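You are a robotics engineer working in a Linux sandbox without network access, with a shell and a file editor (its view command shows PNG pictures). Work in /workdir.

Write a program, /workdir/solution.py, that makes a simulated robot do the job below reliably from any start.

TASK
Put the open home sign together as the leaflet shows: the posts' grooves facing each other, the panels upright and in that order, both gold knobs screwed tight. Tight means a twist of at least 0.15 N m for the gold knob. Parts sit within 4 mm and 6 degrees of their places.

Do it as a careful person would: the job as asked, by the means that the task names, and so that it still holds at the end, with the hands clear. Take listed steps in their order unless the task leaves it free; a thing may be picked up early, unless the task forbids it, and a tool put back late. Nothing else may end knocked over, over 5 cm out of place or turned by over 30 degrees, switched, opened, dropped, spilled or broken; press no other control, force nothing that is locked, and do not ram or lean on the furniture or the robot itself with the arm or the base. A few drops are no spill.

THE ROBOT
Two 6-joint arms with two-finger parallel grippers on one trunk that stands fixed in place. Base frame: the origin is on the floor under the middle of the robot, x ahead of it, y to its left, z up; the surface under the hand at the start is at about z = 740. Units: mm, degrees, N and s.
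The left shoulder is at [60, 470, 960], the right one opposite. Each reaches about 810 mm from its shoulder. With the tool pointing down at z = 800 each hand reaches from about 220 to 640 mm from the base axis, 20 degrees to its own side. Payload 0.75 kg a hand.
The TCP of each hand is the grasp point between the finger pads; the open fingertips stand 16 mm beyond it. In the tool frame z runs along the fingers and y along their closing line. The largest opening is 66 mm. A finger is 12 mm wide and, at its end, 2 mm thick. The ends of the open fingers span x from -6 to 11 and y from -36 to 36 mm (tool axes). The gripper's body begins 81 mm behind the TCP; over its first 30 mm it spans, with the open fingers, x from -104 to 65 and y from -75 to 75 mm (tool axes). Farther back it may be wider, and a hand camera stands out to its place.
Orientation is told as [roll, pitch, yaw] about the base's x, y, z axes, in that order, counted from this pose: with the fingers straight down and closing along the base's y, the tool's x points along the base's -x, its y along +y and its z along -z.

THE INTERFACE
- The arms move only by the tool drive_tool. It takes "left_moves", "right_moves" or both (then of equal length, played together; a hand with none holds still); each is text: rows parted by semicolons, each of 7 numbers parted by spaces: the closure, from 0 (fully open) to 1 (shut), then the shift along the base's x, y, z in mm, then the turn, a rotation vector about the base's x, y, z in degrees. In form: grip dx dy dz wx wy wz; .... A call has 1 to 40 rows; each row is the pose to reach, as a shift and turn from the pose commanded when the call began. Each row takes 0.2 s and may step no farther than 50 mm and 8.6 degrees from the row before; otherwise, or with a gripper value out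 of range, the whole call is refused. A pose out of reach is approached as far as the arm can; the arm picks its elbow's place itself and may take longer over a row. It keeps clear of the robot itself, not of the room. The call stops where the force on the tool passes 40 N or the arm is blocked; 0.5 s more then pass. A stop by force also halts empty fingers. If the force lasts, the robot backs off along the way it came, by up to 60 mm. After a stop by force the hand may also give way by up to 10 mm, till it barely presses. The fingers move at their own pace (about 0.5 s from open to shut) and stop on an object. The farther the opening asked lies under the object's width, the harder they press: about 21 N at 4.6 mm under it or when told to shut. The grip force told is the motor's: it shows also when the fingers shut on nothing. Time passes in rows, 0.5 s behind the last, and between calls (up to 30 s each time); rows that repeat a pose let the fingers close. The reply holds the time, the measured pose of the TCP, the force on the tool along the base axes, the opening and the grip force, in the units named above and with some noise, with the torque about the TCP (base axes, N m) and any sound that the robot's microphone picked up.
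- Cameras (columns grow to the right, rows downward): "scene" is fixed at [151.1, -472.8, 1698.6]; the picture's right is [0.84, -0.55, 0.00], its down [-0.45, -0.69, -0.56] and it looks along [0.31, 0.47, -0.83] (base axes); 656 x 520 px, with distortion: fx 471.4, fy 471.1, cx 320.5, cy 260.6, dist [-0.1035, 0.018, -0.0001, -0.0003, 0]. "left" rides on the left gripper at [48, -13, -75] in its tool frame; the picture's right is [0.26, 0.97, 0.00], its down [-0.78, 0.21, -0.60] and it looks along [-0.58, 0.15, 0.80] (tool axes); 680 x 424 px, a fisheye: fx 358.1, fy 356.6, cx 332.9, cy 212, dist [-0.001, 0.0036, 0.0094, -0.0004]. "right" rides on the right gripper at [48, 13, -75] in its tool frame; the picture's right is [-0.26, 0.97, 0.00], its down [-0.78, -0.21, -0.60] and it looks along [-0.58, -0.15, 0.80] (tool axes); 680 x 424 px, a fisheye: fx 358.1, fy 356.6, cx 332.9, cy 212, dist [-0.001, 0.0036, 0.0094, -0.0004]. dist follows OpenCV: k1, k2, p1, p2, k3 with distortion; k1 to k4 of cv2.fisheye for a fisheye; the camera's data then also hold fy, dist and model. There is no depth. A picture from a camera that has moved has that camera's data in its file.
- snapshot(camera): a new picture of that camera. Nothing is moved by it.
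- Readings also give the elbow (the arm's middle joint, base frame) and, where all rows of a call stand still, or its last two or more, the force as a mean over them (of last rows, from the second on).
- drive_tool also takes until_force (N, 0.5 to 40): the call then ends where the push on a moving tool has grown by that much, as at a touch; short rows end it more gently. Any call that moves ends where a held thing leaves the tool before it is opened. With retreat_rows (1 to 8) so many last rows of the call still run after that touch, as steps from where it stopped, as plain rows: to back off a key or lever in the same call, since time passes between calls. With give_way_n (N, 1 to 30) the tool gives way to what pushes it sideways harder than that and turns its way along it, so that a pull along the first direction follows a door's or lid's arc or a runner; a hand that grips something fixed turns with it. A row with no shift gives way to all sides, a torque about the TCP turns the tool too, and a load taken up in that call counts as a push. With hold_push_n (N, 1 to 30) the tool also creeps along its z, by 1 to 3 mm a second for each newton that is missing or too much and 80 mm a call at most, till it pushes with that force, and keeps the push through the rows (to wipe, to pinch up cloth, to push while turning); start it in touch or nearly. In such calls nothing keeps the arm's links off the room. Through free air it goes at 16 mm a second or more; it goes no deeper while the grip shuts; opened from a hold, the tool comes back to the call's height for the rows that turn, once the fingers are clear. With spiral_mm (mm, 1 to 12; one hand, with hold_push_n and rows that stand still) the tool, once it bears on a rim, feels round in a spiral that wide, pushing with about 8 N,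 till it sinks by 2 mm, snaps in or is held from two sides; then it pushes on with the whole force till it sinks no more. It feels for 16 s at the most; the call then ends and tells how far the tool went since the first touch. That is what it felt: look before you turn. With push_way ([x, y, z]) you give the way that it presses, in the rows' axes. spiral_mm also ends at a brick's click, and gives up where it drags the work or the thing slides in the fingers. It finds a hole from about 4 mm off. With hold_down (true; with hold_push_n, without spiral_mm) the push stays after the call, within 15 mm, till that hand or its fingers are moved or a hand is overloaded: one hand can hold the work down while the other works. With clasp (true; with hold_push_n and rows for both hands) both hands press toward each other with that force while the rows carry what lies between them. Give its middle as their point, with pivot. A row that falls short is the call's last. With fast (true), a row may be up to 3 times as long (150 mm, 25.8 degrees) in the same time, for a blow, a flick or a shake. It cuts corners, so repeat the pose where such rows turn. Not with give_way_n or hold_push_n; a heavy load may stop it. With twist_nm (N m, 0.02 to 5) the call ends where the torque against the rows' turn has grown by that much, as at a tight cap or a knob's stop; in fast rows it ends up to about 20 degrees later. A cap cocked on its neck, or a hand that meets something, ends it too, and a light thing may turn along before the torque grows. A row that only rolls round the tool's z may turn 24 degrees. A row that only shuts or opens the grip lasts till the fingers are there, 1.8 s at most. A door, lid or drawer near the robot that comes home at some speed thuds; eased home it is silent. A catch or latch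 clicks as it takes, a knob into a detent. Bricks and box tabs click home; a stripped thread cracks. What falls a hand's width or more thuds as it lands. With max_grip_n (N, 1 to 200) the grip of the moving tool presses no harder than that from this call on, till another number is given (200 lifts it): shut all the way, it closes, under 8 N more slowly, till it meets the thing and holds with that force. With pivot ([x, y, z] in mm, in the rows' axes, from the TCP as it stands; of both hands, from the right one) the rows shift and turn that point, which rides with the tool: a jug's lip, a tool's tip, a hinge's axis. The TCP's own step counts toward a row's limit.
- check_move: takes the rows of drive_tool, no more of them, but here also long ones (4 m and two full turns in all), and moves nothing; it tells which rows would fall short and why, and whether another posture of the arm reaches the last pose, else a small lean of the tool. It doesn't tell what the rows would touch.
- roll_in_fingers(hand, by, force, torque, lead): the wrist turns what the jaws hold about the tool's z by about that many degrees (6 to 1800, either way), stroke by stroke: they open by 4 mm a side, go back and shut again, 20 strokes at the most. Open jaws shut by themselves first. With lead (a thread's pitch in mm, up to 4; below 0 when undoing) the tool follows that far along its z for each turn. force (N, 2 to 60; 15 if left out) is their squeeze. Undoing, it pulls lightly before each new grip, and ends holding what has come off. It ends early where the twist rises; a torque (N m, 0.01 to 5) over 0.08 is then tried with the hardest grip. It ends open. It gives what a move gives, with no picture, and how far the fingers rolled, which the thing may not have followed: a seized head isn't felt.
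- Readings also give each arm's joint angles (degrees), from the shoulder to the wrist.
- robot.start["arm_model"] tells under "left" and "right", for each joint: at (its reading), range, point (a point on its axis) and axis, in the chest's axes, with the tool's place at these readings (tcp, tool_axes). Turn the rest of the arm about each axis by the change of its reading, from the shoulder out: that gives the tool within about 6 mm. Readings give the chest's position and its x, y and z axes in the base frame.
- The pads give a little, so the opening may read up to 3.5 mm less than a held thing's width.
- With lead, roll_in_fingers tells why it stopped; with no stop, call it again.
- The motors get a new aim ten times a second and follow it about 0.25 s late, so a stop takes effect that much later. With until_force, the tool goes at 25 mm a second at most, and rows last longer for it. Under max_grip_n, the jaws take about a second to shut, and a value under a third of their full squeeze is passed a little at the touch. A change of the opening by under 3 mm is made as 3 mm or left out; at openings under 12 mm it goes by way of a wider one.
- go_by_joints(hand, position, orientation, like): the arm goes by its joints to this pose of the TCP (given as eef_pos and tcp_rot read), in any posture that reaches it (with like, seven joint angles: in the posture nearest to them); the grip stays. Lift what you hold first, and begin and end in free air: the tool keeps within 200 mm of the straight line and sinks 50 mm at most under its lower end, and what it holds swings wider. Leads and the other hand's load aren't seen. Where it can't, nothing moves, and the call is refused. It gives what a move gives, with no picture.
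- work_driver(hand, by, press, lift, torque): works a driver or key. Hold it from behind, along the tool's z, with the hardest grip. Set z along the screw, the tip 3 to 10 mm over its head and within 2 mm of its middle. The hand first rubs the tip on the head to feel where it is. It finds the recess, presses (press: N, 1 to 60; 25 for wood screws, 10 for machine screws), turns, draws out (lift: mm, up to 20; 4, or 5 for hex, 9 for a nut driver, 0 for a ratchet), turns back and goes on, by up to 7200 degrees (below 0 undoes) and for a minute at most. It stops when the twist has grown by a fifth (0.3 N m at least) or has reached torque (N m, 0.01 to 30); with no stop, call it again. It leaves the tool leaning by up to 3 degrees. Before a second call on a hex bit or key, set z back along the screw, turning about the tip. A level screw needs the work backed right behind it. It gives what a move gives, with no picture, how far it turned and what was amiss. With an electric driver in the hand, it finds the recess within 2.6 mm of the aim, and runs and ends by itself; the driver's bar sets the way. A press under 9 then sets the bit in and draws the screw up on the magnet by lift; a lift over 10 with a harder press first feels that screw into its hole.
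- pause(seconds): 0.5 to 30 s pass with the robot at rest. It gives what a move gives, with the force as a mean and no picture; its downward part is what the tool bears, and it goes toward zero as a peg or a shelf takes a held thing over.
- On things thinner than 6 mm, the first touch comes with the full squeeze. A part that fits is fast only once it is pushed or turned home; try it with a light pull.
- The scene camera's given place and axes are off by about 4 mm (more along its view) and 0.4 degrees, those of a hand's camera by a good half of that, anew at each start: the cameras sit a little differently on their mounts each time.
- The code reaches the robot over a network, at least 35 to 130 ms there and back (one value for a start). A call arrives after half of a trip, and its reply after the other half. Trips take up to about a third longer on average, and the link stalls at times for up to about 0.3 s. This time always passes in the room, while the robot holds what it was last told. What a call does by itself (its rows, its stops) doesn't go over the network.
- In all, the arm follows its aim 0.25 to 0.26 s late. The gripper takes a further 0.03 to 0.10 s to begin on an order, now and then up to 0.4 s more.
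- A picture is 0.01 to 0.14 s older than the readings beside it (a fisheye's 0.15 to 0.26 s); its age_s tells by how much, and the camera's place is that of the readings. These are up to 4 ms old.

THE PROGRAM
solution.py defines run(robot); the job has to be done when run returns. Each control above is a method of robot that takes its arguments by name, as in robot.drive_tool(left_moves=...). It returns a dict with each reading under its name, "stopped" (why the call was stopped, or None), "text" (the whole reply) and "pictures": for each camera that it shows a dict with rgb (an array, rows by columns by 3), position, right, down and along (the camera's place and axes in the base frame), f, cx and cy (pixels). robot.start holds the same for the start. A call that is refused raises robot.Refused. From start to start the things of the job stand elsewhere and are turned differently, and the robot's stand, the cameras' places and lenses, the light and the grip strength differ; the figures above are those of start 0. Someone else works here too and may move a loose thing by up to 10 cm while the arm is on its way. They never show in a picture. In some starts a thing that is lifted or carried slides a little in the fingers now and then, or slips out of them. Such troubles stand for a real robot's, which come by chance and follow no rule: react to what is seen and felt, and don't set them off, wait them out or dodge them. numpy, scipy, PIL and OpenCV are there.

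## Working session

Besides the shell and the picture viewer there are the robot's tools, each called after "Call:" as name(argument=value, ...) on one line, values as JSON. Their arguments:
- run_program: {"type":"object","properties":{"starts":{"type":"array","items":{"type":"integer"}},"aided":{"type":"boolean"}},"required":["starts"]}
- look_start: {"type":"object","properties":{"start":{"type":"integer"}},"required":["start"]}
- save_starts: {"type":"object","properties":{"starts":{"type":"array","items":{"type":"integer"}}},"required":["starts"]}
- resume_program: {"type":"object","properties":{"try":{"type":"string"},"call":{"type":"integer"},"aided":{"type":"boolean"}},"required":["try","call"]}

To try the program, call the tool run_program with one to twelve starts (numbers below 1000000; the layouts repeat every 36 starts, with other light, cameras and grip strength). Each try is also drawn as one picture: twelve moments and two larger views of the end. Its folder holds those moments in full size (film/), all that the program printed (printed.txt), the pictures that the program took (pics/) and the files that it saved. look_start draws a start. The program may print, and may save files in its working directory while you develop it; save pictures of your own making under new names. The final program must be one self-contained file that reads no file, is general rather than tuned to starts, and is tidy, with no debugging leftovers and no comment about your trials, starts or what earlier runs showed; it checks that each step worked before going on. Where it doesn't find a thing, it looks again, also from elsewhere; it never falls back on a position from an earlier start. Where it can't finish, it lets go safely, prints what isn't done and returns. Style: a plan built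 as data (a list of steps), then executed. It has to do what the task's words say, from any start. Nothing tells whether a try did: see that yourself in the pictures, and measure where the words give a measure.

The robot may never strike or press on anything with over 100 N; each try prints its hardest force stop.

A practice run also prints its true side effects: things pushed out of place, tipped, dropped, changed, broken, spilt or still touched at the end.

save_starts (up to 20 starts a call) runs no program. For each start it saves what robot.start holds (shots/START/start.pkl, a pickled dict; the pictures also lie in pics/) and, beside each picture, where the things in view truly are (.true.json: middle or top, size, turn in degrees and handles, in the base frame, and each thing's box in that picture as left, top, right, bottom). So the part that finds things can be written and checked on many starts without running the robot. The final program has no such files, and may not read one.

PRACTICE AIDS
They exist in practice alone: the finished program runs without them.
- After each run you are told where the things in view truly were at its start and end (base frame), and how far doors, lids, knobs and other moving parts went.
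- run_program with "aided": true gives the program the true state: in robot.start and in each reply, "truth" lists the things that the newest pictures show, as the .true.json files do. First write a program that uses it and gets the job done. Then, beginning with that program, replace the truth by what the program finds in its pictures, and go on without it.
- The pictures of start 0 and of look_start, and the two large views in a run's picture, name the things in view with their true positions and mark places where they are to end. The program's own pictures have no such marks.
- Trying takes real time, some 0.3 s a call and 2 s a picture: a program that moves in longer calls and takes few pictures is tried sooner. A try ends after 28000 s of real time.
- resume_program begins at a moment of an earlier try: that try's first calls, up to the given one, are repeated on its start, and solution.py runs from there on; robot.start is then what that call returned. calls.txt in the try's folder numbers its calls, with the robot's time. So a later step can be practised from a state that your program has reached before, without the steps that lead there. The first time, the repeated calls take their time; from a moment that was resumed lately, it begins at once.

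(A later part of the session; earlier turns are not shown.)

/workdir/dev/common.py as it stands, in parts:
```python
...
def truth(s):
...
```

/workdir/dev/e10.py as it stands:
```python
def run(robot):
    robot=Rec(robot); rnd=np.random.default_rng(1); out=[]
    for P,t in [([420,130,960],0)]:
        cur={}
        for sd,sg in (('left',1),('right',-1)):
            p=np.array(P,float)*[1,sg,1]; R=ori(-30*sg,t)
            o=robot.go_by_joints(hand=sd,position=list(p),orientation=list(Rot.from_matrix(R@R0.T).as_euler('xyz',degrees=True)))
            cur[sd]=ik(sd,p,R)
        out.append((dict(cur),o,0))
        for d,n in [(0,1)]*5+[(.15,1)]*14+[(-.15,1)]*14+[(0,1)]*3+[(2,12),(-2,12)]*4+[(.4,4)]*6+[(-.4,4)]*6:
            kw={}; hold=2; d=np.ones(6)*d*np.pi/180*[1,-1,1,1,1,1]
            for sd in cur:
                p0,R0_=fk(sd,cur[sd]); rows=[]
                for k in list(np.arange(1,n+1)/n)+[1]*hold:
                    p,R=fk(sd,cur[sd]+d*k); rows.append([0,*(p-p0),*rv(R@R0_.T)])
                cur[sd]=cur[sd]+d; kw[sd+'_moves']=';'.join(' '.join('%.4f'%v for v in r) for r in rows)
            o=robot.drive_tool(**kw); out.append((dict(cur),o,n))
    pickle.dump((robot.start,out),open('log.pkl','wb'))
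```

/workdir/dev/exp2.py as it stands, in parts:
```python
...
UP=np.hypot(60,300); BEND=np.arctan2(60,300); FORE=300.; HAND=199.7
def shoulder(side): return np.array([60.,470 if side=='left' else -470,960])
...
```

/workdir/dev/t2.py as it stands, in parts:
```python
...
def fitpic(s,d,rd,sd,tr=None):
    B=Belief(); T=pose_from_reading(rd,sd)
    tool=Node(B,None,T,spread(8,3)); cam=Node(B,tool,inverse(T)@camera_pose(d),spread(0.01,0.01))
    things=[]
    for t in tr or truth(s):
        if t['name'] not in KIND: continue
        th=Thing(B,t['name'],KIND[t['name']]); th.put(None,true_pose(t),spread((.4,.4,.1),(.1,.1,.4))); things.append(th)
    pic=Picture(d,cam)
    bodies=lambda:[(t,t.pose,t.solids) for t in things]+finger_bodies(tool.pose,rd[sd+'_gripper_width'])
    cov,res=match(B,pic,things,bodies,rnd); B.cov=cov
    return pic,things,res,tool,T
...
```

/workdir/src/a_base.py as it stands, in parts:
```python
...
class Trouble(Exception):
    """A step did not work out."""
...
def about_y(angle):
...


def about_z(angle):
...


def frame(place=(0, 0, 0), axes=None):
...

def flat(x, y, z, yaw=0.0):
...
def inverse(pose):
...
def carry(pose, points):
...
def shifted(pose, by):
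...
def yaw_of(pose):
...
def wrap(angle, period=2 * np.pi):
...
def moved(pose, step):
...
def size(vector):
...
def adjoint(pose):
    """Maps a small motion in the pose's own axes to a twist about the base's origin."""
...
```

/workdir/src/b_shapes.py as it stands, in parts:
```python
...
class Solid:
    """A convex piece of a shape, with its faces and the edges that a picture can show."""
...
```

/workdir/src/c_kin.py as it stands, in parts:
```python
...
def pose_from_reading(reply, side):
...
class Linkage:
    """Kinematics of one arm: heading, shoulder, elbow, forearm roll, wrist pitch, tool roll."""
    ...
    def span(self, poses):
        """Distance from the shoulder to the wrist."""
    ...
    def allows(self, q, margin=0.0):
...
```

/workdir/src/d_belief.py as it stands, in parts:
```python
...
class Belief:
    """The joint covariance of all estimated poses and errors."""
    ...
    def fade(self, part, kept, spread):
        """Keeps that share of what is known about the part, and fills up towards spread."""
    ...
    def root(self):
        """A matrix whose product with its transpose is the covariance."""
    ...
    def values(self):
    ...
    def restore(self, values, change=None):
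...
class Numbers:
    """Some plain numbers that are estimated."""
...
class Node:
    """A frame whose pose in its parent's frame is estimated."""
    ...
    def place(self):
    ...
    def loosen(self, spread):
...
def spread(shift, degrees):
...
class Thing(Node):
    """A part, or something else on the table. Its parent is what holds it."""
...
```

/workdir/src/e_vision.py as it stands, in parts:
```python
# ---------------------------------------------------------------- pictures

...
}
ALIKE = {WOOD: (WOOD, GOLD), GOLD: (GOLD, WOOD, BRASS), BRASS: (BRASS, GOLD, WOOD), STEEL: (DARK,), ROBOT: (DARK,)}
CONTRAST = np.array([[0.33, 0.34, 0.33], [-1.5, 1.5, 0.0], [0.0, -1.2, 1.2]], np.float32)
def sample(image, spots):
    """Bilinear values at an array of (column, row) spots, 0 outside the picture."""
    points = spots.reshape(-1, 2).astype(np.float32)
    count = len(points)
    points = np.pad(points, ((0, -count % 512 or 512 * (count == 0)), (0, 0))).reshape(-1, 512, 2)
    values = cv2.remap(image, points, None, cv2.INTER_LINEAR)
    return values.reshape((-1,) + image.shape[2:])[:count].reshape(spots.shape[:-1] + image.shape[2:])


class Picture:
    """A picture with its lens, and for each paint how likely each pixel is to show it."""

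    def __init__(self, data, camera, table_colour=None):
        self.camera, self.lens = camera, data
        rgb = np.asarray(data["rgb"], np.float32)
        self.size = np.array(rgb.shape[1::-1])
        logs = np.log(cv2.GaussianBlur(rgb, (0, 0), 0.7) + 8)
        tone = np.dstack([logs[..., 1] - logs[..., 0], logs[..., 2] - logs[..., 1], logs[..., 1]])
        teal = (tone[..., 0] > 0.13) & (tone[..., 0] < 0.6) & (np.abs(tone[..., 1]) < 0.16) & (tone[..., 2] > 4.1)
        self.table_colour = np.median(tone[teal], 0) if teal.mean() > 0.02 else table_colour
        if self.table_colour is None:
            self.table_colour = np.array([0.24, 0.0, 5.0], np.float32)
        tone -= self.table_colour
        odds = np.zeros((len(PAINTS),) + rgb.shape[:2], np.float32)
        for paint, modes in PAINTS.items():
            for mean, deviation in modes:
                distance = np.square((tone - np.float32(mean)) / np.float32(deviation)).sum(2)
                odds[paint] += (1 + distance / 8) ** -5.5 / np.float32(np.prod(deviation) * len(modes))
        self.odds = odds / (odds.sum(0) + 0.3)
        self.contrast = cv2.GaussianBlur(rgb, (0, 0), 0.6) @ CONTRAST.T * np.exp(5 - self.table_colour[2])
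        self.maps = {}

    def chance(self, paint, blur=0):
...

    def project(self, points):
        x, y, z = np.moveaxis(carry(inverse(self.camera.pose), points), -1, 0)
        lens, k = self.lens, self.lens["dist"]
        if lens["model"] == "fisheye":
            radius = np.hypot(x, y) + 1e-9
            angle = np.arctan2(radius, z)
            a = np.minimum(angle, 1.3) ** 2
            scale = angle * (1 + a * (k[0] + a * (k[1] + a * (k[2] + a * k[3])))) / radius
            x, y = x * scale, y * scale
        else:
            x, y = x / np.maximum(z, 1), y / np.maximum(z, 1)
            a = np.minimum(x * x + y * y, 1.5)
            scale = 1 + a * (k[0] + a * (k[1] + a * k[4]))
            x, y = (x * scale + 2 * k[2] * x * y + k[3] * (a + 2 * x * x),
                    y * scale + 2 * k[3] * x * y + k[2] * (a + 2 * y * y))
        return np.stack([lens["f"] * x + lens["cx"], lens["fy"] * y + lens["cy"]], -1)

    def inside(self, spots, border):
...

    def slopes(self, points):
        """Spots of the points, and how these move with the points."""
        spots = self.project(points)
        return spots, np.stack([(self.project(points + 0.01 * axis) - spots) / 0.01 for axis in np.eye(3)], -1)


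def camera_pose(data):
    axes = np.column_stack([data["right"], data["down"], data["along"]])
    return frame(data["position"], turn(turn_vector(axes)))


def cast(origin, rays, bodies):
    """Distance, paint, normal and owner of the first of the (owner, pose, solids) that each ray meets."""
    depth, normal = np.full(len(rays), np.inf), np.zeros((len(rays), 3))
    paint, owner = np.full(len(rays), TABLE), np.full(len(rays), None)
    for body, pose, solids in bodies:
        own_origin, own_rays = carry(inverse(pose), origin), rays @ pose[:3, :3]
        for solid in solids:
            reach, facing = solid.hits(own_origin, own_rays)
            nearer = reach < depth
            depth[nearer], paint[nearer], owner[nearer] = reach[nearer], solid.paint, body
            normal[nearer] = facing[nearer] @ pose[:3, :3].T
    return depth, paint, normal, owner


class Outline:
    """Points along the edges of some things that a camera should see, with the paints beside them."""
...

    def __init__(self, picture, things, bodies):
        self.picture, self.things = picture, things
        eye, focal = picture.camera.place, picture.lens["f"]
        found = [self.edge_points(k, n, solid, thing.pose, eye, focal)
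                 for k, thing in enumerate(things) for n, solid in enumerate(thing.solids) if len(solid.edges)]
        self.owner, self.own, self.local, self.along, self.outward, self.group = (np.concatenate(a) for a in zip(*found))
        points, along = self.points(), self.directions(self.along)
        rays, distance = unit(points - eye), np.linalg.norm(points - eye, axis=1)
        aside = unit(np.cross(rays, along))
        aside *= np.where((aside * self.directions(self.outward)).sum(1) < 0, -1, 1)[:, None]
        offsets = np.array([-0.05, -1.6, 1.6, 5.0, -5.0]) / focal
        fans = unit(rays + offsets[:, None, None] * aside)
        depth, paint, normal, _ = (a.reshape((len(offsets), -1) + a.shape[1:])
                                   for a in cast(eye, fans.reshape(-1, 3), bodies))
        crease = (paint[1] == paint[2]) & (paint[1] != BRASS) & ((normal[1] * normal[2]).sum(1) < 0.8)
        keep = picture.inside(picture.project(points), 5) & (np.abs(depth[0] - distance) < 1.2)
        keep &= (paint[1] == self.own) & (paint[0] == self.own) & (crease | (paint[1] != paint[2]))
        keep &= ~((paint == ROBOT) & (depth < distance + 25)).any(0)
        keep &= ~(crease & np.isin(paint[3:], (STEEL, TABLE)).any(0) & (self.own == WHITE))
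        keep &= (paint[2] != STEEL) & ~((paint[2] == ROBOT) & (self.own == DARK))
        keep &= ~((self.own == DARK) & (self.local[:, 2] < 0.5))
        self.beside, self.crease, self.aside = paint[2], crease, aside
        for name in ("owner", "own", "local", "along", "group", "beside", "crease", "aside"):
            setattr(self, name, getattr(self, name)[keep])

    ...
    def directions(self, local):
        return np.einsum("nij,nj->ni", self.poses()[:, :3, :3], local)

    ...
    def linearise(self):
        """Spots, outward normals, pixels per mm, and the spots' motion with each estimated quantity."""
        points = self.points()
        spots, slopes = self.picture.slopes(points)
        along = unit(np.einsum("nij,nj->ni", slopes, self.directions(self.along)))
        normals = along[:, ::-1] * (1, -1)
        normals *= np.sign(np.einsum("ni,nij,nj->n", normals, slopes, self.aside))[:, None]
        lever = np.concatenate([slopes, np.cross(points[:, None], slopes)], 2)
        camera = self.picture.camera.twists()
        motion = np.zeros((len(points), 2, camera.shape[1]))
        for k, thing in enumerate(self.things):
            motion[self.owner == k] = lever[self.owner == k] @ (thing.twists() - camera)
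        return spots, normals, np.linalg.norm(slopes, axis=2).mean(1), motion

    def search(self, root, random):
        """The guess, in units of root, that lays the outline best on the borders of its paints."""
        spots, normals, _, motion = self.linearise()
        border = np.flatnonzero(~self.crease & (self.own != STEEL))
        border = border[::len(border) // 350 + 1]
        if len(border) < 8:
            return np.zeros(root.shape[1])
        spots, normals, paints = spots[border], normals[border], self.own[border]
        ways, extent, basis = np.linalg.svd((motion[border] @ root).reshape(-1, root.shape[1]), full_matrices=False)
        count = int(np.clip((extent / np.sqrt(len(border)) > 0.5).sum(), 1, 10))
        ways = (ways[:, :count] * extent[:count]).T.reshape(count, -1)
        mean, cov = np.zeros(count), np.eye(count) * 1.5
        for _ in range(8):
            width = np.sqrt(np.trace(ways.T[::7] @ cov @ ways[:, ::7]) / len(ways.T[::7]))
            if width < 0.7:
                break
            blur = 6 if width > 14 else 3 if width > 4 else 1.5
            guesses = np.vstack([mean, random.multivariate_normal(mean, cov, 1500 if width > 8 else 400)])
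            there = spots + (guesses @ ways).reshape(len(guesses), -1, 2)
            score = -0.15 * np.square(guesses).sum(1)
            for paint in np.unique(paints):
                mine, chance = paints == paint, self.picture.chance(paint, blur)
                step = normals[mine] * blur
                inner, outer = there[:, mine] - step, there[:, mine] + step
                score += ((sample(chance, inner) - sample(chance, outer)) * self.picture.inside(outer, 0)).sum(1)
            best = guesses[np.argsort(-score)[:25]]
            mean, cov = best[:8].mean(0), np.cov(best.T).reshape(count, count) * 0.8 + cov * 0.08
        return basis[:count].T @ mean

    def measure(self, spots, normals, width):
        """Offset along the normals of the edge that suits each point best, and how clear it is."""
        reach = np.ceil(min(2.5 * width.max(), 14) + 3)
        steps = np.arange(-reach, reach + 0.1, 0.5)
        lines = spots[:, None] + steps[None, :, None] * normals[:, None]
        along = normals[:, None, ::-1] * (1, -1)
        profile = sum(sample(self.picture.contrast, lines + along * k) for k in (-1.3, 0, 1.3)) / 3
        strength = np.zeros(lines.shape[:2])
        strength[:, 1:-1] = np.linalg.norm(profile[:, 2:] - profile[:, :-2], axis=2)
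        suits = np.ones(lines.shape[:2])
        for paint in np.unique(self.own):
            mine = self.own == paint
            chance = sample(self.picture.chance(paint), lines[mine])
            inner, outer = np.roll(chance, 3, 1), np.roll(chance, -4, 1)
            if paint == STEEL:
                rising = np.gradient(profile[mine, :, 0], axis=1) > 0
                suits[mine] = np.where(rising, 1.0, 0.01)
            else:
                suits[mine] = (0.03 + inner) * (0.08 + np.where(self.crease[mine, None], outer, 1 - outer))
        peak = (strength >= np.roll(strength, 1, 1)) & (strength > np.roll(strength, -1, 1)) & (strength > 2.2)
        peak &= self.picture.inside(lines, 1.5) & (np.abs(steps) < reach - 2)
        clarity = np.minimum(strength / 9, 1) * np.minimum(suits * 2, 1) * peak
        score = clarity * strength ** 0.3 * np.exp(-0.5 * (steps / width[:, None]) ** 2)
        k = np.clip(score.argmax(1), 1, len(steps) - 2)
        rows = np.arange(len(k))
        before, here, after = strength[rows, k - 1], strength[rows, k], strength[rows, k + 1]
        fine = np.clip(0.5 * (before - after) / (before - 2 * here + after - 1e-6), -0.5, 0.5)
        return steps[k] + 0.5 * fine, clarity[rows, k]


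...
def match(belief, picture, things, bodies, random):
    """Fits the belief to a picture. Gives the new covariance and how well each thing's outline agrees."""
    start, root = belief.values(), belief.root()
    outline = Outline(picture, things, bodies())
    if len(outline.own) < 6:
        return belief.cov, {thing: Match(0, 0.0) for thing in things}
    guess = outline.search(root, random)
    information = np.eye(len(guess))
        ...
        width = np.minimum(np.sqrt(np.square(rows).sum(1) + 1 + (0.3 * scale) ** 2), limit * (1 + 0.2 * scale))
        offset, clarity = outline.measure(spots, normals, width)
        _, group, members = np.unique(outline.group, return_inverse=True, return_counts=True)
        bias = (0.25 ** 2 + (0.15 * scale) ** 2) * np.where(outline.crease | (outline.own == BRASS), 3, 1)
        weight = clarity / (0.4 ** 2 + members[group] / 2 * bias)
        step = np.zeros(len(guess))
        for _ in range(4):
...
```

```bash
cd /workdir; python - <<'E'
p='/workdir/src/e_vision.py'; s=open(p).read()
a=s.index("class Picture:"); b=s.index("    def project(self"); c=s.index("def camera_pose")
picture=s[a:b]; lens=s[b:c]
picture=picture.replace('''    """A picture with its lens, and for each paint how likely each pixel is to show it."""

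    def __init__(self, data, camera, table_colour=None):
        self.camera, self.lens = camera, data
        rgb = np.asarray(data["rgb"], np.float32)
        self.size = np.array(rgb.shape[1::-1])
''','''    """A picture, and for each paint how likely each pixel is to show it."""

    def __init__(self, camera, rgb):
        self.camera, self.rgb = camera, rgb
        rgb = np.asarray(rgb, np.float32)
''').replace('''        self.table_colour = np.median(tone[teal], 0) if teal.mean() > 0.02 else table_colour
        if self.table_colour is None:
            self.table_colour = np.array([0.24, 0.0, 5.0], np.float32)
        tone -= self.table_colour
''','''        if teal.mean() > 0.02:
            camera.table_tone = np.median(tone[teal], 0)
        tone -= camera.table_tone
''').replace("self.table_colour[2]","camera.table_tone[2]")
lens=lens.replace("self.camera.pose","self.pose")
camera='''class Camera(Node):
    def __init__(self, belief, name, data, parent, mount, doubt):
        super().__init__(belief, parent, mount, doubt)
        self.name, self.lens, self.size = name, data, np.array(data["rgb"].shape[1::-1])
        self.table_tone = np.array([0.24, 0.0, 5.0], np.float32)

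'''+lens
s=s[:a]+camera+picture+"\n"+s[c:]
s=s.replace("ROBOT: (DARK,)}","ROBOT: (DARK,),\n         PAPER: (WHITE,)}")
s=s.replace("np.full(len(rays), TABLE)","np.full(len(rays), ROOM)")
s=s.replace('''    def __init__(self, picture, things, bodies):
        self.picture, self.things = picture, things
        eye, focal = picture.camera.place, picture.lens["f"]
''','''    def __init__(self, camera, things, bodies):
        self.camera, self.things = camera, things
        eye, focal = camera.place, camera.lens["f"]
''')
s=s.replace("keep = picture.inside(picture.project(points), 5)","keep = camera.inside(camera.project(points), 5)")
s=s.replace("        keep &= ~((self.own == DARK) & (self.local[:, 2] < 0.5))\n","        keep &= ~((self.own == DARK) & (self.local[:, 2] < 0.5))\n        keep &= ~((self.own == WHITE) & np.isin(paint[2:4], (PAPER, ROOM)).any(0))\n")
s=s.replace("self.picture.slopes(points)","self.camera.spots(points)").replace("def slopes(self, points):\n        \"\"\"Spots","def spots(self, points):\n        \"\"\"Spots")
s=s.replace("self.picture.camera.twists()","self.camera.twists()")
s=s.replace("def search(self, root, random)","def search(self, picture, root, random)").replace("def measure(self, spots","def measure(self, picture, spots")
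s=s.replace("self.picture.inside","self.camera.inside").replace("self.picture.","picture.")
s=s.replace("Outline(picture, things","Outline(picture.camera, things").replace("outline.search(root","outline.search(picture, root").replace("outline.measure(spots","outline.measure(picture, spots")
s=s.replace('''        _, group, members = np.unique(outline.group, return_inverse=True, return_counts=True)
        bias = (0.25 ** 2 + (0.15 * scale) ** 2) * np.where(outline.crease | (outline.own == BRASS), 3, 1)
        weight = clarity / (0.4 ** 2 + members[group] / 2 * bias)
''','''        weight = clarity * outline.weights(scale)
''')
s=s.replace('''    def search(self, picture''','''    def weights(self, scale):
        """Inverse variance of each point's offset; the points of one edge share a part of their error."""
        _, group, members = np.unique(self.group, return_inverse=True, return_counts=True)
        shared = (0.25 ** 2 + (0.15 * scale) ** 2) * np.where(self.crease | (self.own == BRASS), 3, 1)
        return 1 / (0.4 ** 2 + members[group] / 2 * shared)

    def information(self, root):
        """What a picture of the outline would tell, in units of root."""
        _, normals, scale, motion = self.linearise()
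        rows = np.einsum("ni,nij->nj", normals, motion) @ root
        return rows.T @ (rows * (self.weights(scale) * np.where(self.crease, 0.2, 0.7))[:, None])

    def search(self, picture''')
open(p,'w').write(s)
E
cat > src/f_arm.py <<'E'
# ---------------------------------------------------------------- moving an arm

class Arm(Node):
    """An arm. As a node it is the tool's true pose: the readings, corrected by their estimated errors.

    The joints rest off their command by their sag and by friction against the way they came.
    Moves allow for both, and what is left over corrects the arm's idea of its own command.
    """

    PLAY = spread(0.35, 0.06)
    SAG = np.array([0, 0.145, 0.11, 0, 0, 0]) * DEG
    FRICTION = np.array([0.125, 0.25, 0.3, 0.15, 0.19, 0.12]) * DEG
    FRICTION_BY_LOAD = np.array([0, 0.065, 0, 0, 0, 0]) * DEG
    USUAL_LOAD = np.array([0, 6.5, 3.4, 0, 0, 0])
    STRETCH = 596.0

    def __init__(self, cell, side):
        belief, start = cell.belief, cell.robot.start
        super().__init__(belief, None, np.eye(4), self.PLAY)
        self.cell, self.side, self.link = cell, side, Linkage(start, side)
        self.base = Node(belief, None, frame(self.link.shoulder), spread(2.5, 0.22))
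        self.offsets = Numbers(belief, np.array([1.3, 0.7, 1.0, 3.0, 1.5, 3.5]) * DEG)
        self.flex = Numbers(belief, np.array([0, 0.05, 0.25, 0.5, 0.5, 0]) * DEG)
        reading, picture = pose_from_reading(start, side), start["pictures"][side]
        self.camera = Camera(belief, side, picture, self, inverse(reading) @ camera_pose(picture),
                             spread((1.9, 1.9, 3.2), 0.25))
        self.q = self.link.joints(reading)
        self.opening = start[side + "_gripper_width"]
        self.closure = 1 - min(self.opening / FULL_OPENING, 1)
        self.held = None
        self.lose_command()

    def __repr__(self):
        return self.side + " arm"

    @property
    def other(self):
        return self.cell.arms[SIDES[self.side == "left"]]

    def errors(self, q):
        return self.offsets.value + self.flex.value * (self.link.load(q) - self.USUAL_LOAD)

    def links(self, q):
        """True frames of the upper arm, the forearm and the tool at these readings."""
        stand = self.base.value @ frame(-self.link.shoulder)
        upper, fore, _, tool = self.link.links(q + self.errors(q))
        return stand @ upper, stand @ fore, stand @ tool @ self.value

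    @property
    def pose(self):
        return self.links(self.q)[2]

    def twists(self):
        points, lines = self.link.axes(self.q + self.errors(self.q))
        joints = np.vstack([np.cross(points, lines).T, lines.T])
        out = self.base.twists()
        out[:, self.offsets.part] = joints
        out[:, self.flex.part] = joints * (self.link.load(self.q) - self.USUAL_LOAD)
        out[:, self.part] = adjoint(self.pose)
        return out

    def unbent(self, poses):
        return frame(self.link.shoulder) @ inverse(self.base.value) @ poses @ inverse(self.value)

    def joints(self, pose):
        """The readings at which the tool truly has this pose."""
        q = self.link.joints(self.unbent(pose))
        return q - self.errors(q - self.offsets.value)

    def reaches(self, poses, spare=0.0):
        """Whether the poses are in reach, with so many mm to spare."""
        poses = self.unbent(poses)
        return (self.link.span(poses) < self.STRETCH - spare) & self.link.allows(
            self.link.joints(poses) - self.offsets.value, spare * 0.25 * DEG)

    def bodies(self, q=None):
        upper, fore, tool = self.links(self.q if q is None else q)
        return [(self, upper, UPPER_ARM), (self, fore, FOREARM), (self, tool, HAND)] + [
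            (self, tool @ frame((0, sign * self.opening / 2, 0)), FINGERS[sign]) for sign in (1, -1)]

    def read(self, reply):
        q = self.link.joints(pose_from_reading(reply, self.side))
        kept = np.exp(-np.abs(q - self.q) @ (500, 500, 400, 200, 200, 100) / 300)
        self.value = moved(np.eye(4), gap(np.eye(4), self.value) * kept)
        self.belief.fade(self.part, kept, self.PLAY)
        self.loosen(spread(0.02, 0.01))
        self.q, self.opening = q, reply[self.side + "_gripper_width"]

    def lag(self, q, way):
        load = self.link.load(q)
        return way * (self.FRICTION + self.FRICTION_BY_LOAD * np.abs(load)) - self.SAG * load

    def lose_command(self):
        self.command = self.q + self.lag(self.q, 0)
        self.command_doubt = np.full(6, 30.0)

    def send(self, commands, closures=None, **options):
        """Plays joint commands as rows of drive_tool. Gives why the robot stopped, if it did."""
        closures = np.broadcast_to(self.closure if closures is None else closures, len(commands))
        done = 0
        while done < len(commands):
            origin, rows = self.link.pose(self.command), []
            for command, closure in zip(commands[done:done + 40], closures[done:]):
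                step = gap(origin, self.link.pose(command)) / spread(1, 1)
                if size(step[3:]) > 150:
                    break
                rows.append(" ".join(f"{number:.4f}" for number in (closure, *step)))
            done += len(rows)
            reply = self.cell.call("drive_tool", **{self.side + "_moves": ";".join(rows)}, **options)
            self.command, self.closure = np.array(commands[done - 1]), closures[done - 1]
            if reply["stopped"]:
                self.lose_command()
                return reply["stopped"]
        return None

    def spaced(self, path, pace):
        """Joint rows along a path, about pace mm apart, starting and ending gently."""
        path = np.vstack([np.linspace(a, b, 9)[:-1] for a, b in zip(path, path[1:])] + [path[-1]])
        poses = [self.link.pose(q) for q in path]
        steps = [gap(a, b) for a, b in zip(poses, poses[1:])]
        along = np.cumsum([0] + [max(size(step[:3]) / pace, size(step[3:]) / (min(pace / 5, 6) * DEG), 1e-6)
                                 for step in steps])
        count = int(np.ceil(along[-1])) + 2
        marks = np.cumsum(np.minimum(np.minimum(np.arange(count) + 1, count - np.arange(count)), 2.5))
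        return np.array([np.interp(marks / marks[-1] * along[-1], along, column) for column in path.T]).T

    def follow(self, path, pace=36.0, free=True):
        """Goes along joint readings. In free air, where it ends up tells where the command lies."""
        start, way, turned_at, commands = self.q, np.zeros(6), self.q, []
        for q in self.spaced([start, *path], pace):
            moving = np.abs(q - turned_at) > 0.04 * DEG
            way, turned_at = np.where(moving, np.sign(q - turned_at), way), np.where(moving, q, turned_at)
            commands.append(q + self.lag(q, way))
        goal = path[-1]
        stop = self.send(commands + [commands[-1]] * 2 + [goal + self.lag(goal, 0)] * free)
        if stop:
            raise Trouble(f"the {self} stopped: {stop}")
        if free:
            gain = np.abs(way) * self.command_doubt / (self.command_doubt + 1)
            self.command = self.command + gain * (self.q - goal)
            self.command_doubt = self.command_doubt * (1 - gain) + 0.1

    def line(self, goal):
        """Joint readings along the straight way to a pose."""
        start = self.pose
        step = gap(start, goal)
        count = int(max(size(step[:3]) / 12, size(step[3:]) / (4 * DEG))) + 1
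        return [self.joints(moved(start, step * k / count)) for k in range(1, count + 1)]

    def slide(self, goal, pace=12.0, free=True):
        if not self.reaches(goal, -7):
            raise Trouble(f"the {self} can't reach that far")
        self.follow(self.line(goal), pace, free)

    def miss(self, goal, points):
        """How far these points of the tool lie from where the goal has them; height counts less."""
        return np.linalg.norm((carry(goal, points) - carry(self.pose, points)) * (1, 1, 0.3), axis=1).max()

    def aim(self, goal, points=(PAD,), tolerance=0.8):
        """Corrects till the points are in place. The joints move in small jerks, so it may take some goes."""
        for attempt in range(12):
            if self.miss(goal, points) < tolerance * (1 + attempt / 10):
                return
            self.slide(goal, 6.0)

    def grip(self, opening):
        self.send([self.command] * 3, 1 - opening / FULL_OPENING)


E
cat > src/g_cell.py <<'E'
# ---------------------------------------------------------------- ways through free air

class Room:
    """Tells how far an arm, with what it holds, keeps from everything else."""

    def __init__(self, arm, ignore=(), opening=None, loaded=True):
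        self.arm, cell = arm, arm.cell
        half = (arm.opening if opening is None else opening) / 2
        tool = [ARM_SKINS[2]] + [FINGER_SKINS[sign] + (0, sign * half, 0) for sign in (1, -1)]
        if arm.held and loaded:
            tool.append(carry(arm.held.value, SKINS[arm.held.kind]))
        self.skins = ARM_SKINS[0], ARM_SKINS[1], np.vstack(tool)
        self.obstacles = [(inverse(thing.pose), thing.hull, 25.0 * (thing.kind == "leaflet"))
                          for thing in cell.known() if thing is not arm.held and thing not in ignore]
        self.obstacles += [(inverse(pose), solid, 15.0) for _, pose, solids in arm.other.bodies() for solid in solids]
        self.middles = np.array([carry(inverse(into), solid.middle) for into, solid, _ in self.obstacles])
        self.radii = np.array([solid.radius + extra for _, solid, extra in self.obstacles])
        self.floor = -np.inf if "table" in ignore else TABLE_Z

    def clearance(self, q, enough=40.0):
        least = enough
        for pose, own in zip(self.arm.links(q), self.skins):
            points = carry(pose, own)
            low, high = points.min(0), points.max(0)
            least = min(least, low[2] - self.floor)
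            apart = np.linalg.norm(self.middles - np.clip(self.middles, low, high), axis=1) - self.radii
            for k in np.flatnonzero(apart < least):
                into, solid, extra = self.obstacles[k]
                least = min(least, solid.distance(carry(into, points)).min() - extra)
        return least

    def passes(self, start, end, margin):
        """Whether the way keeps the margin; next to its ends it may keep as little as these do."""
        length = np.abs(end - start) @ (550, 550, 450, 250, 250, 120)
        shares = np.linspace(0, 1, int(length / 18) + 3)[1:-1]
        first, last = self.clearance(start, margin), self.clearance(end, margin)
        needed = np.minimum(margin, np.minimum(first + 0.1 * shares * length, last + 0.1 * (1 - shares) * length)) - 1
        return all(self.clearance(start + (end - start) * shares[k], margin) > needed[k]
                   for k in np.argsort(np.abs(shares - 0.5)))

    def retreats(self, q):
        """Postures higher up and drawn in from this one."""
        pose, out = self.arm.links(q)[2], np.array([np.cos(q[0]), np.sin(q[0]), 0])
        poses = np.array([shifted(pose, UP * up - out * back) for up, back in
                          [(50, 0), (120, 0), (120, 70), (220, 40), (200, 150), (300, 150), (20, 90), (280, 280)]])
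        return [q] + [self.arm.joints(pose) for pose in poses[self.arm.reaches(poses)]]

    def route(self, goal, margin=22.0):
        """Joint readings to pass on the way to the goal, or None."""
        start, checked = self.arm.q, {}

        def passes(a, b):
            key = a.tobytes() + b.tobytes()
            if key not in checked:
                checked[key] = self.clearance(b, margin) > min(margin, self.clearance(goal)) - 1 and self.passes(a, b, margin)
            return checked[key]

        def length(way):
            return sum(size((b - a) * (5, 5, 4, 2, 2, 1)) for a, b in zip(way, way[1:]))

        leaving, coming = self.retreats(start), self.retreats(goal)
        ways = [[start, a, b, goal] for a in leaving for b in coming]
        ways += [[start, a, np.r_[a[:5], b[5]], b, goal] for a in leaving[1:] for b in coming]
        ways += [[start, a, np.r_[b[:5], a[5]], b, goal] for a in leaving for b in coming[1:]]
        for way in sorted(ways, key=length):
            legs = [(a, b) for a, b in zip(way, way[1:]) if a is not b]
            if all(passes(a, b) for a, b in legs[:1] + legs[:0:-1]):
                return [b for _, b in legs]
        return None


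# ---------------------------------------------------------------- the robot and its table

PARTS = {"leaflet": "leaflet", "stand": "stand", "block": "block", "foot": "foot", "rail": "rail",
         "first knob": "knob", "second knob": "knob", "first post": "post", "second post": "post",
         **{name: name for name in PANELS}}


class Cell:
    """The robot, the things before it, and the looking that keeps their poses up to date."""

    def __init__(self, robot):
        self.robot, self.belief, self.random = robot, Belief(), np.random.default_rng(0)
        self.arms = {side: Arm(self, side) for side in SIDES}
        data = robot.start["pictures"]["scene"]
        self.scene = Camera(self.belief, "scene", data, None, camera_pose(data), spread((3, 3, 5), 0.35))
        self.things = {name: Thing(self.belief, name, kind) for name, kind in PARTS.items()}
        self.table = None

    def __getitem__(self, name):
        return self.things[name]

    def known(self):
        return [thing for thing in self.things.values() if thing.known]

    def outlined(self):
        return [thing for thing in self.known() if thing.kind != "leaflet"]

    def family(self, thing):
        return [thing] + [other for other in self.known() if other.parent is thing]

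    def bodies(self):
        bodies = [(thing, thing.pose, thing.solids) for thing in self.known()]
        bodies += [body for arm in self.arms.values() for body in arm.bodies()]
        return bodies + [(None, np.eye(4), [self.table])] * (self.table is not None)

    def call(self, name, **arguments):
        reply = getattr(self.robot, name)(**arguments)
        for arm in self.arms.values():
            arm.read(reply)
        return reply

    # ------------------------------------------------------------ moving

    def go(self, arm, pose):
        """Takes the tool to a pose by a clear way; the other arm makes room if it has to."""
        goal = arm.joints(pose)
        room = Room(arm)
        way = room.route(goal) if room.clearance(goal) > 2 else None
        if way is None and not arm.other.held and not self.parked(arm.other):
            self.park(arm.other)
            return self.go(arm, pose)
        way = way or room.route(goal, 8.0)
        if way is None:
            raise Trouble(f"no clear way for the {arm}")
        arm.follow(way, 24.0 if arm.held else 36.0)

    def parking(self, arm, heading=20):
        heading = heading * DEG * np.sign(arm.link.shoulder[1])
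        return frame(arm.link.shoulder + about_z(heading) @ (220, 0, 90), about_z(heading) @ TOOL_DOWN)

    def parked(self, arm):
        return arm.q[0] * np.sign(arm.link.shoulder[1]) > 10 * DEG and arm.place[2] > 1020

    def park(self, arm, heading=20):
        room, goal = Room(arm), arm.joints(self.parking(arm, heading))
        way = room.route(goal) or room.route(goal, 5.0)
        if way is None:
            raise Trouble(f"no clear way back for the {arm}")
        arm.follow(way)

    # ------------------------------------------------------------ looking

    def snapshot(self, camera):
        self.call("pause", seconds=0.5)
        return Picture(camera, self.robot.snapshot(camera=camera.name)["pictures"][camera.name]["rgb"])

    def fit(self, picture, things):
        """Takes in a picture, but for things that aren't where they were believed. Gives both lists."""
        start, astray = self.belief.values(), []
        for _ in range(4):
            if not things:
                break
            cov, matches = match(self.belief, picture, things, self.bodies, self.random)
            misfits = [thing for thing in things if matches[thing].points >= 8 and matches[thing].share < 0.45]
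            if not misfits:
                self.belief.cov = cov
                return [thing for thing in things if matches[thing].points >= 8 and matches[thing].share > 0.6], astray
            self.belief.restore(start)
            astray, things = astray + misfits, [thing for thing in things if thing not in misfits]
        return [], astray

    def look(self, camera):
        """Takes a picture, looks in it for what was moved or is missing, and gives the things it confirms."""
        picture = self.snapshot(camera)
        seen, astray = self.fit(picture, self.outlined())
        if seen or camera is self.scene:
            for thing in self.things.values():
                if thing.parent is None and (thing in astray or not thing.known) and find(self, picture, thing):
                    seen += self.family(thing)
        return seen

    def viewpoints(self, arm, focus):
        """Tool poses in reach from which the hand's camera looks at the focus, past the fingers."""
        count, mount = 700, arm.camera.value
        bearings, dips = self.random.uniform(0, 2 * np.pi, count), self.random.uniform(15, 80, count) * DEG
        distances, aims = self.random.uniform(150, 420, count), self.random.uniform(36, 56, count) * DEG
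        poses = []
        for bearing, dip, distance, aim in zip(bearings, dips, distances, aims):
            sight = about_z(bearing) @ about_y(dip)[:, 0]
            axes = about_z(bearing) @ about_y(dip + aim - np.pi / 2) @ TOOL_DOWN
            poses.append(frame(focus - sight * distance - axes @ mount[:3, 3], axes))
        poses = np.array(poses)
        return poses[arm.reaches(poses, 15)]

    def take_view(self, arm, focus, wanted):
        """Looks at the focus from where a picture will tell most about the wanted quantities."""
        room, here, things = Room(arm), arm.q, self.outlined()
        cov = self.belief.cov.copy()
        self.belief.fade(arm.part, 0.0, arm.PLAY)
        root, self.belief.cov = self.belief.root(), cov
        wanted, views = wanted @ root, []
        for pose in self.viewpoints(arm, focus):
            q = arm.joints(pose)
            if len(views) < 30 and room.clearance(q) > 30:
                arm.q = q
                outline = Outline(arm.camera, things, self.bodies())
                information = np.eye(root.shape[1]) + (outline.information(root) if len(outline.own) > 5 else 0)
                arm.q = here
                doubt = np.sqrt(np.trace(wanted @ np.linalg.solve(information, wanted.T)))
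                views.append((doubt * (1 + 0.03 * np.abs(q - here).sum()), q))
        for _, q in sorted(views, key=lambda view: view[0])[:5]:
            way = room.route(q)
            if way:
                arm.follow(way)
                return self.look(arm.camera)
        return []

    def doubt(self, wanted):
        return np.sqrt(np.einsum("ij,jk,ik->i", wanted, self.belief.cov, wanted).max())


E
cat > src/h_find.py <<'E'
# ---------------------------------------------------------------- finding things

GRID = 4.0
GRID_ORIGIN = np.array([100.0, -760.0])
GRID_POINTS = GRID_ORIGIN + np.moveaxis(np.mgrid[:230, :380], 0, -1) * GRID


class Plan:
    """A picture as seen from above, level by level, without what known bodies cover."""

    def __init__(self, picture, bodies):
        self.picture, self.levels, camera = picture, {}, picture.camera
        self.free = np.ones(picture.rgb.shape[:2], np.float32)
        eye = inverse(camera.pose)
        for _, pose, solids in bodies:
            for solid in solids:
                points = carry(pose, solid.points)
                points = ((points[:, None] + points[None]) / 2).reshape(-1, 3) if len(points) < 20 else points
                points = points[carry(eye, points)[:, 2] > 8]
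                if solid.paint != TABLE and len(points) > 2:
                    spots = np.clip(camera.project(points), -2000, 2000).astype(np.int32)
                    cv2.fillConvexPoly(self.free, cv2.convexHull(spots), 0.0)

    def layer(self, paint, height):
        """For each cell at this height: the chance of the paint less one half, 0 where nothing is seen."""
        if height not in self.levels:
            points = np.dstack([GRID_POINTS, np.full(GRID_POINTS.shape[:2], TABLE_Z + height)])
            spots = self.picture.camera.project(points)
            ahead = carry(inverse(self.picture.camera.pose), points)[..., 2] > 30
            self.levels[height] = spots, sample(self.free, spots) * ahead
        spots, free = self.levels[height]
        return (sample(self.picture.chance(paint), spots) - 0.5) * free


def patch(length, width, step=8.0):
    xs, ys = (np.linspace(-side / 2, side / 2, int(side / step) + 1) * (side > step) for side in (length, width))
    return np.array(list(itertools.product(xs, ys)))


def border(length, width, step=8.0):
    points = patch(length, width, step)
    return points[(np.abs(points) > np.array([length, width]) / 2 - 0.1).any(1)]


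def pattern(cell, thing):
    """Marks (paint, heights, points, weight) that tell the thing from above; a mark fits at any of its heights."""
    if thing.kind == "leaflet":
        half, slope = LEAFLET_WIDTH / 2, LEAFLET_LEAN / LEAFLET_HEIGHT
        marks = [(TABLE, [0], patch(LEAFLET_WIDTH, 0) - (0, 10), 1.5)]
        for z in (8, 45, 90, 170):
            marks.append((WHITE, [z], patch(LEAFLET_WIDTH - 20, 0) + (0, z * slope), 0.4))
            marks.append((WHITE, [z], np.array([(x, z * slope) for x in (8 - half, half - 8)]), 0.15))
            marks.append((WHITE, [z], np.array([(x, z * slope) for x in (-12 - half, half + 12)]), -0.15))
        return marks
    length, width, height = np.ptp(thing.solids[0].points, axis=0)
    paint, top = thing.solids[0].paint, round(height)
    marks = [(paint, [top], patch(length - 10, width - 10, min(8, width / 5)), 1.0),
             (TABLE, [0, top], border(length + 16, width + 16), 1.0)]
    if thing.kind == "foot":
        marks.append((GOLD, [top], np.vstack([border(27, 27, 6) + (x, 0) for x in (-SOCKET_X, SOCKET_X)]), 0.5))
    for part in cell.family(thing)[1:]:
        length, _, height = np.ptp(part.hull.points, axis=0)
        points = carry(part.value, np.c_[patch(length - 14, 0), patch(length - 14, 0)[:, 0] * 0])[:, :2]
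        shares = (0.5, 0.8) if part.kind == "post" else (0.75,)
        marks += [(part.solids[0].paint, [round(part.value[2, 3] + height * share)], points, 0.25) for share in shares]
    return marks


def candidates(plan, marks, turns, allowed):
    """The poses on the table that suit the marks best, with their scores between -1 and 1."""
    layers = [np.max([plan.layer(paint, height) for height in heights], 0).astype(np.float32)
              for paint, heights, _, _ in marks]
    best, best_yaw = np.full(allowed.shape, -1.0), np.zeros(allowed.shape)
    for yaw in turns:
        score = 0
        for layer, (_, _, points, weight) in zip(layers, marks):
            cells = np.round(points @ about_z(yaw)[:2, :2].T / GRID).astype(int)
            reach = np.abs(cells).max()
            kernel = np.zeros((2 * reach + 1, 2 * reach + 1), np.float32)
            np.add.at(kernel, tuple((cells + reach).T), weight / len(cells))
            score = score + cv2.filter2D(layer, -1, kernel, borderType=cv2.BORDER_CONSTANT)
        score = np.where(allowed, 2 * score / sum(abs(mark[3]) for mark in marks), -1)
        best_yaw[score > best], best = yaw, np.maximum(best, score)
    peaks = np.argwhere((best == ndimage.maximum_filter(best, 9)) & (best > 0))
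    found = [(best[i, j], flat(*GRID_POINTS[i, j], TABLE_Z, best_yaw[i, j])) for i, j in peaks]
    return sorted(found, key=lambda candidate: -candidate[0])[:3]


def find_table(cell, picture):
    """Takes the table's top as the convex hull of what the scene camera shows of it."""
    top = ndimage.binary_opening(Plan(picture, []).layer(TABLE, 0) > 0, iterations=3)
    labels, count = ndimage.label(top)
    areas = ndimage.sum(top, labels, np.arange(1, count + 1))
    if count and areas.max() > 3000:
        points = GRID_POINTS[np.isin(labels, 1 + np.flatnonzero(areas > 600))]
        if cell.table is not None:
            points = np.vstack([points, cell.table.points[:, :2]])
        corners = cv2.approxPolyDP(cv2.convexHull(points.astype(np.float32)), 4.0, True)[:, 0]
        cell.table = Solid([(x, y, z) for x, y in corners for z in (TABLE_Z - 400, TABLE_Z - 0.1)], TABLE, False)


def on_table(cell, points):
    """How far inside the table's edge these places lie."""
    return -cell.table.distance(np.concatenate([points[..., :2], points[..., :1] * 0 + TABLE_Z - 200], -1))


def stock(cell, holder):
    """Puts into the belief what the block or the stand holds at the start."""
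    if holder.kind == "block":
        load = [(name, frame((0, y, BLOCK_FLOOR))) for name, y in
                (("first post", -BLOCK_HOLE_Y), ("second post", BLOCK_HOLE_Y))]
    else:
        load = [(name, frame((0, y, SLOT_FLOOR))) for name, (_, _, y) in PANELS.items() if holder.kind == "stand"]
    for name, pose in load:
        cell[name].put(holder, pose, spread((1.5 if holder.kind == "stand" else 0.4, 0.4, 0.3), 0.5))
        cell[name].known = True


def find(cell, picture, thing):
    """Looks for a thing that stands on the table: all over it, or near where it was if it was known."""
    if cell.table is None or thing.kind in ("post", *PANELS):
        return False
    belief, known, family = cell.belief, thing.known, cell.family(thing)
    allowed = on_table(cell, GRID_POINTS) > 0
    turns = np.arange(0, 2 * np.pi if thing.kind in ("stand", "leaflet") else np.pi, 4 * DEG) - np.pi
    if known:
        allowed &= np.linalg.norm(GRID_POINTS - thing.place[:2], axis=2) < 150
        turns = yaw_of(thing.pose) + np.arange(-88, 89, 4) * DEG
    else:
        stock(cell, thing)
        family = cell.family(thing)
    plan = Plan(picture, [body for body in cell.bodies() if body[0] not in family])
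    start, cov = belief.values(), belief.cov.copy()
    for score, pose in candidates(plan, pattern(cell, thing), [0.0] if thing.kind == "knob" else turns, allowed):
        if score > 0.3:
            thing.known = True
            thing.put(None, pose, spread((6, 6, 0.1), (0.05, 0.05, 0 if thing.kind == "knob" else 3)))
            if thing.kind == "leaflet" or thing in cell.fit(picture, family)[0]:
                return True
            belief.restore(start)
            belief.cov = cov.copy()
    for member in family:
        member.known = known
    return False


E
cd dev; cat > lib.py <<'E'
import glob as _g, os
os.environ.setdefault('OPENBLAS_NUM_THREADS','1')
for _f in sorted(_g.glob('/workdir/src/[a-z]_*.py')): exec(compile(open(_f).read(),_f,'exec'))
import pickle, json, time, sys
from common import load, truth, save, tile
exec(open('/workdir/dev/tools.py').read())
np.set_printoptions(precision=2,suppress=True,linewidth=200)
E
cat > tools.py <<'E'
KIND={'black sign foot':'foot','white grooved post':'post','white times panel':'white panel','blue sale panel':'blue panel','red open home panel':'red panel','white top rail':'rail','gold knob':'knob','post block':'block','panel stand':'stand','sign leaflet':'leaflet'}
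def true_pose(t):
    p=flat(t['centre'][0],t['centre'][1],t['foot_top_z'][0],t['yaw']*DEG)
    return p@frame((0,-96.5,0)) if 'leaflet' in t['name'] else p
def overlay(pic,z=1,outline=None):
    o=outline or getattr(pic,'outline',None)
    im=cv2.resize((255*(pic.rgb/255.)**.8).astype(np.uint8),None,fx=z,fy=z,interpolation=cv2.INTER_CUBIC)
    if o is None or len(o.own)==0: return im
    sp=pic.camera.project(o.points())
    miss=getattr(o,'miss',np.zeros(len(sp))); cl=getattr(o,'clarity',np.ones(len(sp)))
    for s,m,c,cr in zip(sp,miss,cl,o.crease):
        col=(255,0,255) if c<.25 else (255,0,0) if abs(m)>1.2 else (0,120,255) if cr else (0,255,0)
        cv2.circle(im,(int(((s[0]+.5)*z-.5)*16),int(((s[1]+.5)*z-.5)*16)),14 if z>1 else 10,col,-1,cv2.LINE_AA,4)
    return im
def versus(cell,T,names=None):
    out=[]
    for th in cell.things.values():
        c=[t for t in T if KIND.get(t['name'])==th.kind]
        if not c or (names and th.name not in names): continue
        if not th.known: out.append(th.name+' MISSING'); continue
        mid=carry(th.pose,(0,96.5,132) if th.kind=='leaflet' else th.hull.middle)
        t=min(c,key=lambda t:size(t['centre']-mid)); d=mid-t['centre']
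        a=0 if th.kind=='knob' else wrap(yaw_of(th.pose)-t['yaw']*DEG,np.pi if th.kind in('foot','rail') else 2*np.pi)/DEG
        out.append('%s %.1f,%.1f,%.1f/%.0f'%(th.name[:3]+th.kind[:1],*d,a))
    return ' | '.join(out)
E
cat > t8.py <<'E'
from lib import *
class Fake:
    def __init__(s,st): s.start=st
for s in map(int,sys.argv[1:]):
    st=load(s); cell=Cell(Fake(st)); t0=time.time()
    pic=Picture(cell.scene,st['pictures']['scene']['rgb']); find_table(cell,pic)
    for th in cell.things.values():
        if not th.known: find(cell,pic,th)
    print(s,'%.1fs'%(time.time()-t0),versus(cell,truth(s),['stand','block','foot','rail','first knob','second knob']),cell['leaflet'].known and (cell['leaflet'].place[:2],round(yaw_of(cell['leaflet'].pose)/DEG)))
E
python t8.py 0 1 2 3 4 5
```

```text
0 8.4s stas 3.3,-7.5,0.5/0 | block MISSING | foof 1.6,-7.1,0.1/0 | rair -2.4,-6.2,0.0/0 | first knob MISSING | second knob MISSING (array([716.,   4.]), -84)
1 8.2s stand MISSING | blob 9.1,2.1,-0.0/1 | foof 9.3,0.9,0.1/-1 | rair 8.6,3.8,0.0/-0 | firk 7.6,-0.0,0.5/0 | seck 9.6,0.3,0.5/0 (array([660.,   4.]), -92)
2 8.3s stas 1.3,9.6,0.5/-0 | blob 1.3,15.0,0.0/-0 | foof 1.3,12.4,0.1/-0 | rair 2.5,15.1,0.0/-1 | firk 1.6,10.8,0.5/0 | seck 0.4,11.0,0.5/0 (array([ 672., -132.]), -88)
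3 8.2s stand MISSING | blob 1.0,1.2,-0.0/0 | foof 1.5,0.9,0.1/1 | rair 0.0,1.3,0.0/-0 | firk 0.8,0.9,0.5/0 | seck 1.4,0.6,0.5/0 (array([756.,  44.]), -104)
4 8.3s stas -4.4,4.5,0.5/0 | blob -5.0,3.5,-0.0/1 | foof -4.8,4.7,0.1/-0 | rair -5.9,4.1,0.0/-0 | firk -4.6,1.6,0.5/0 | seck -5.4,4.6,0.5/0 (array([740., -68.]), -72)
5 8.8s stas -8.3,2.0,0.5/0 | blob -9.2,2.8,-0.0/0 | foof -8.5,2.0,0.1/-0 | rair -7.3,3.9,0.0/0 | firk -8.7,2.3,0.5/0 | seck -9.3,2.8,0.5/0 (array([ 756., -108.]), -84)
```

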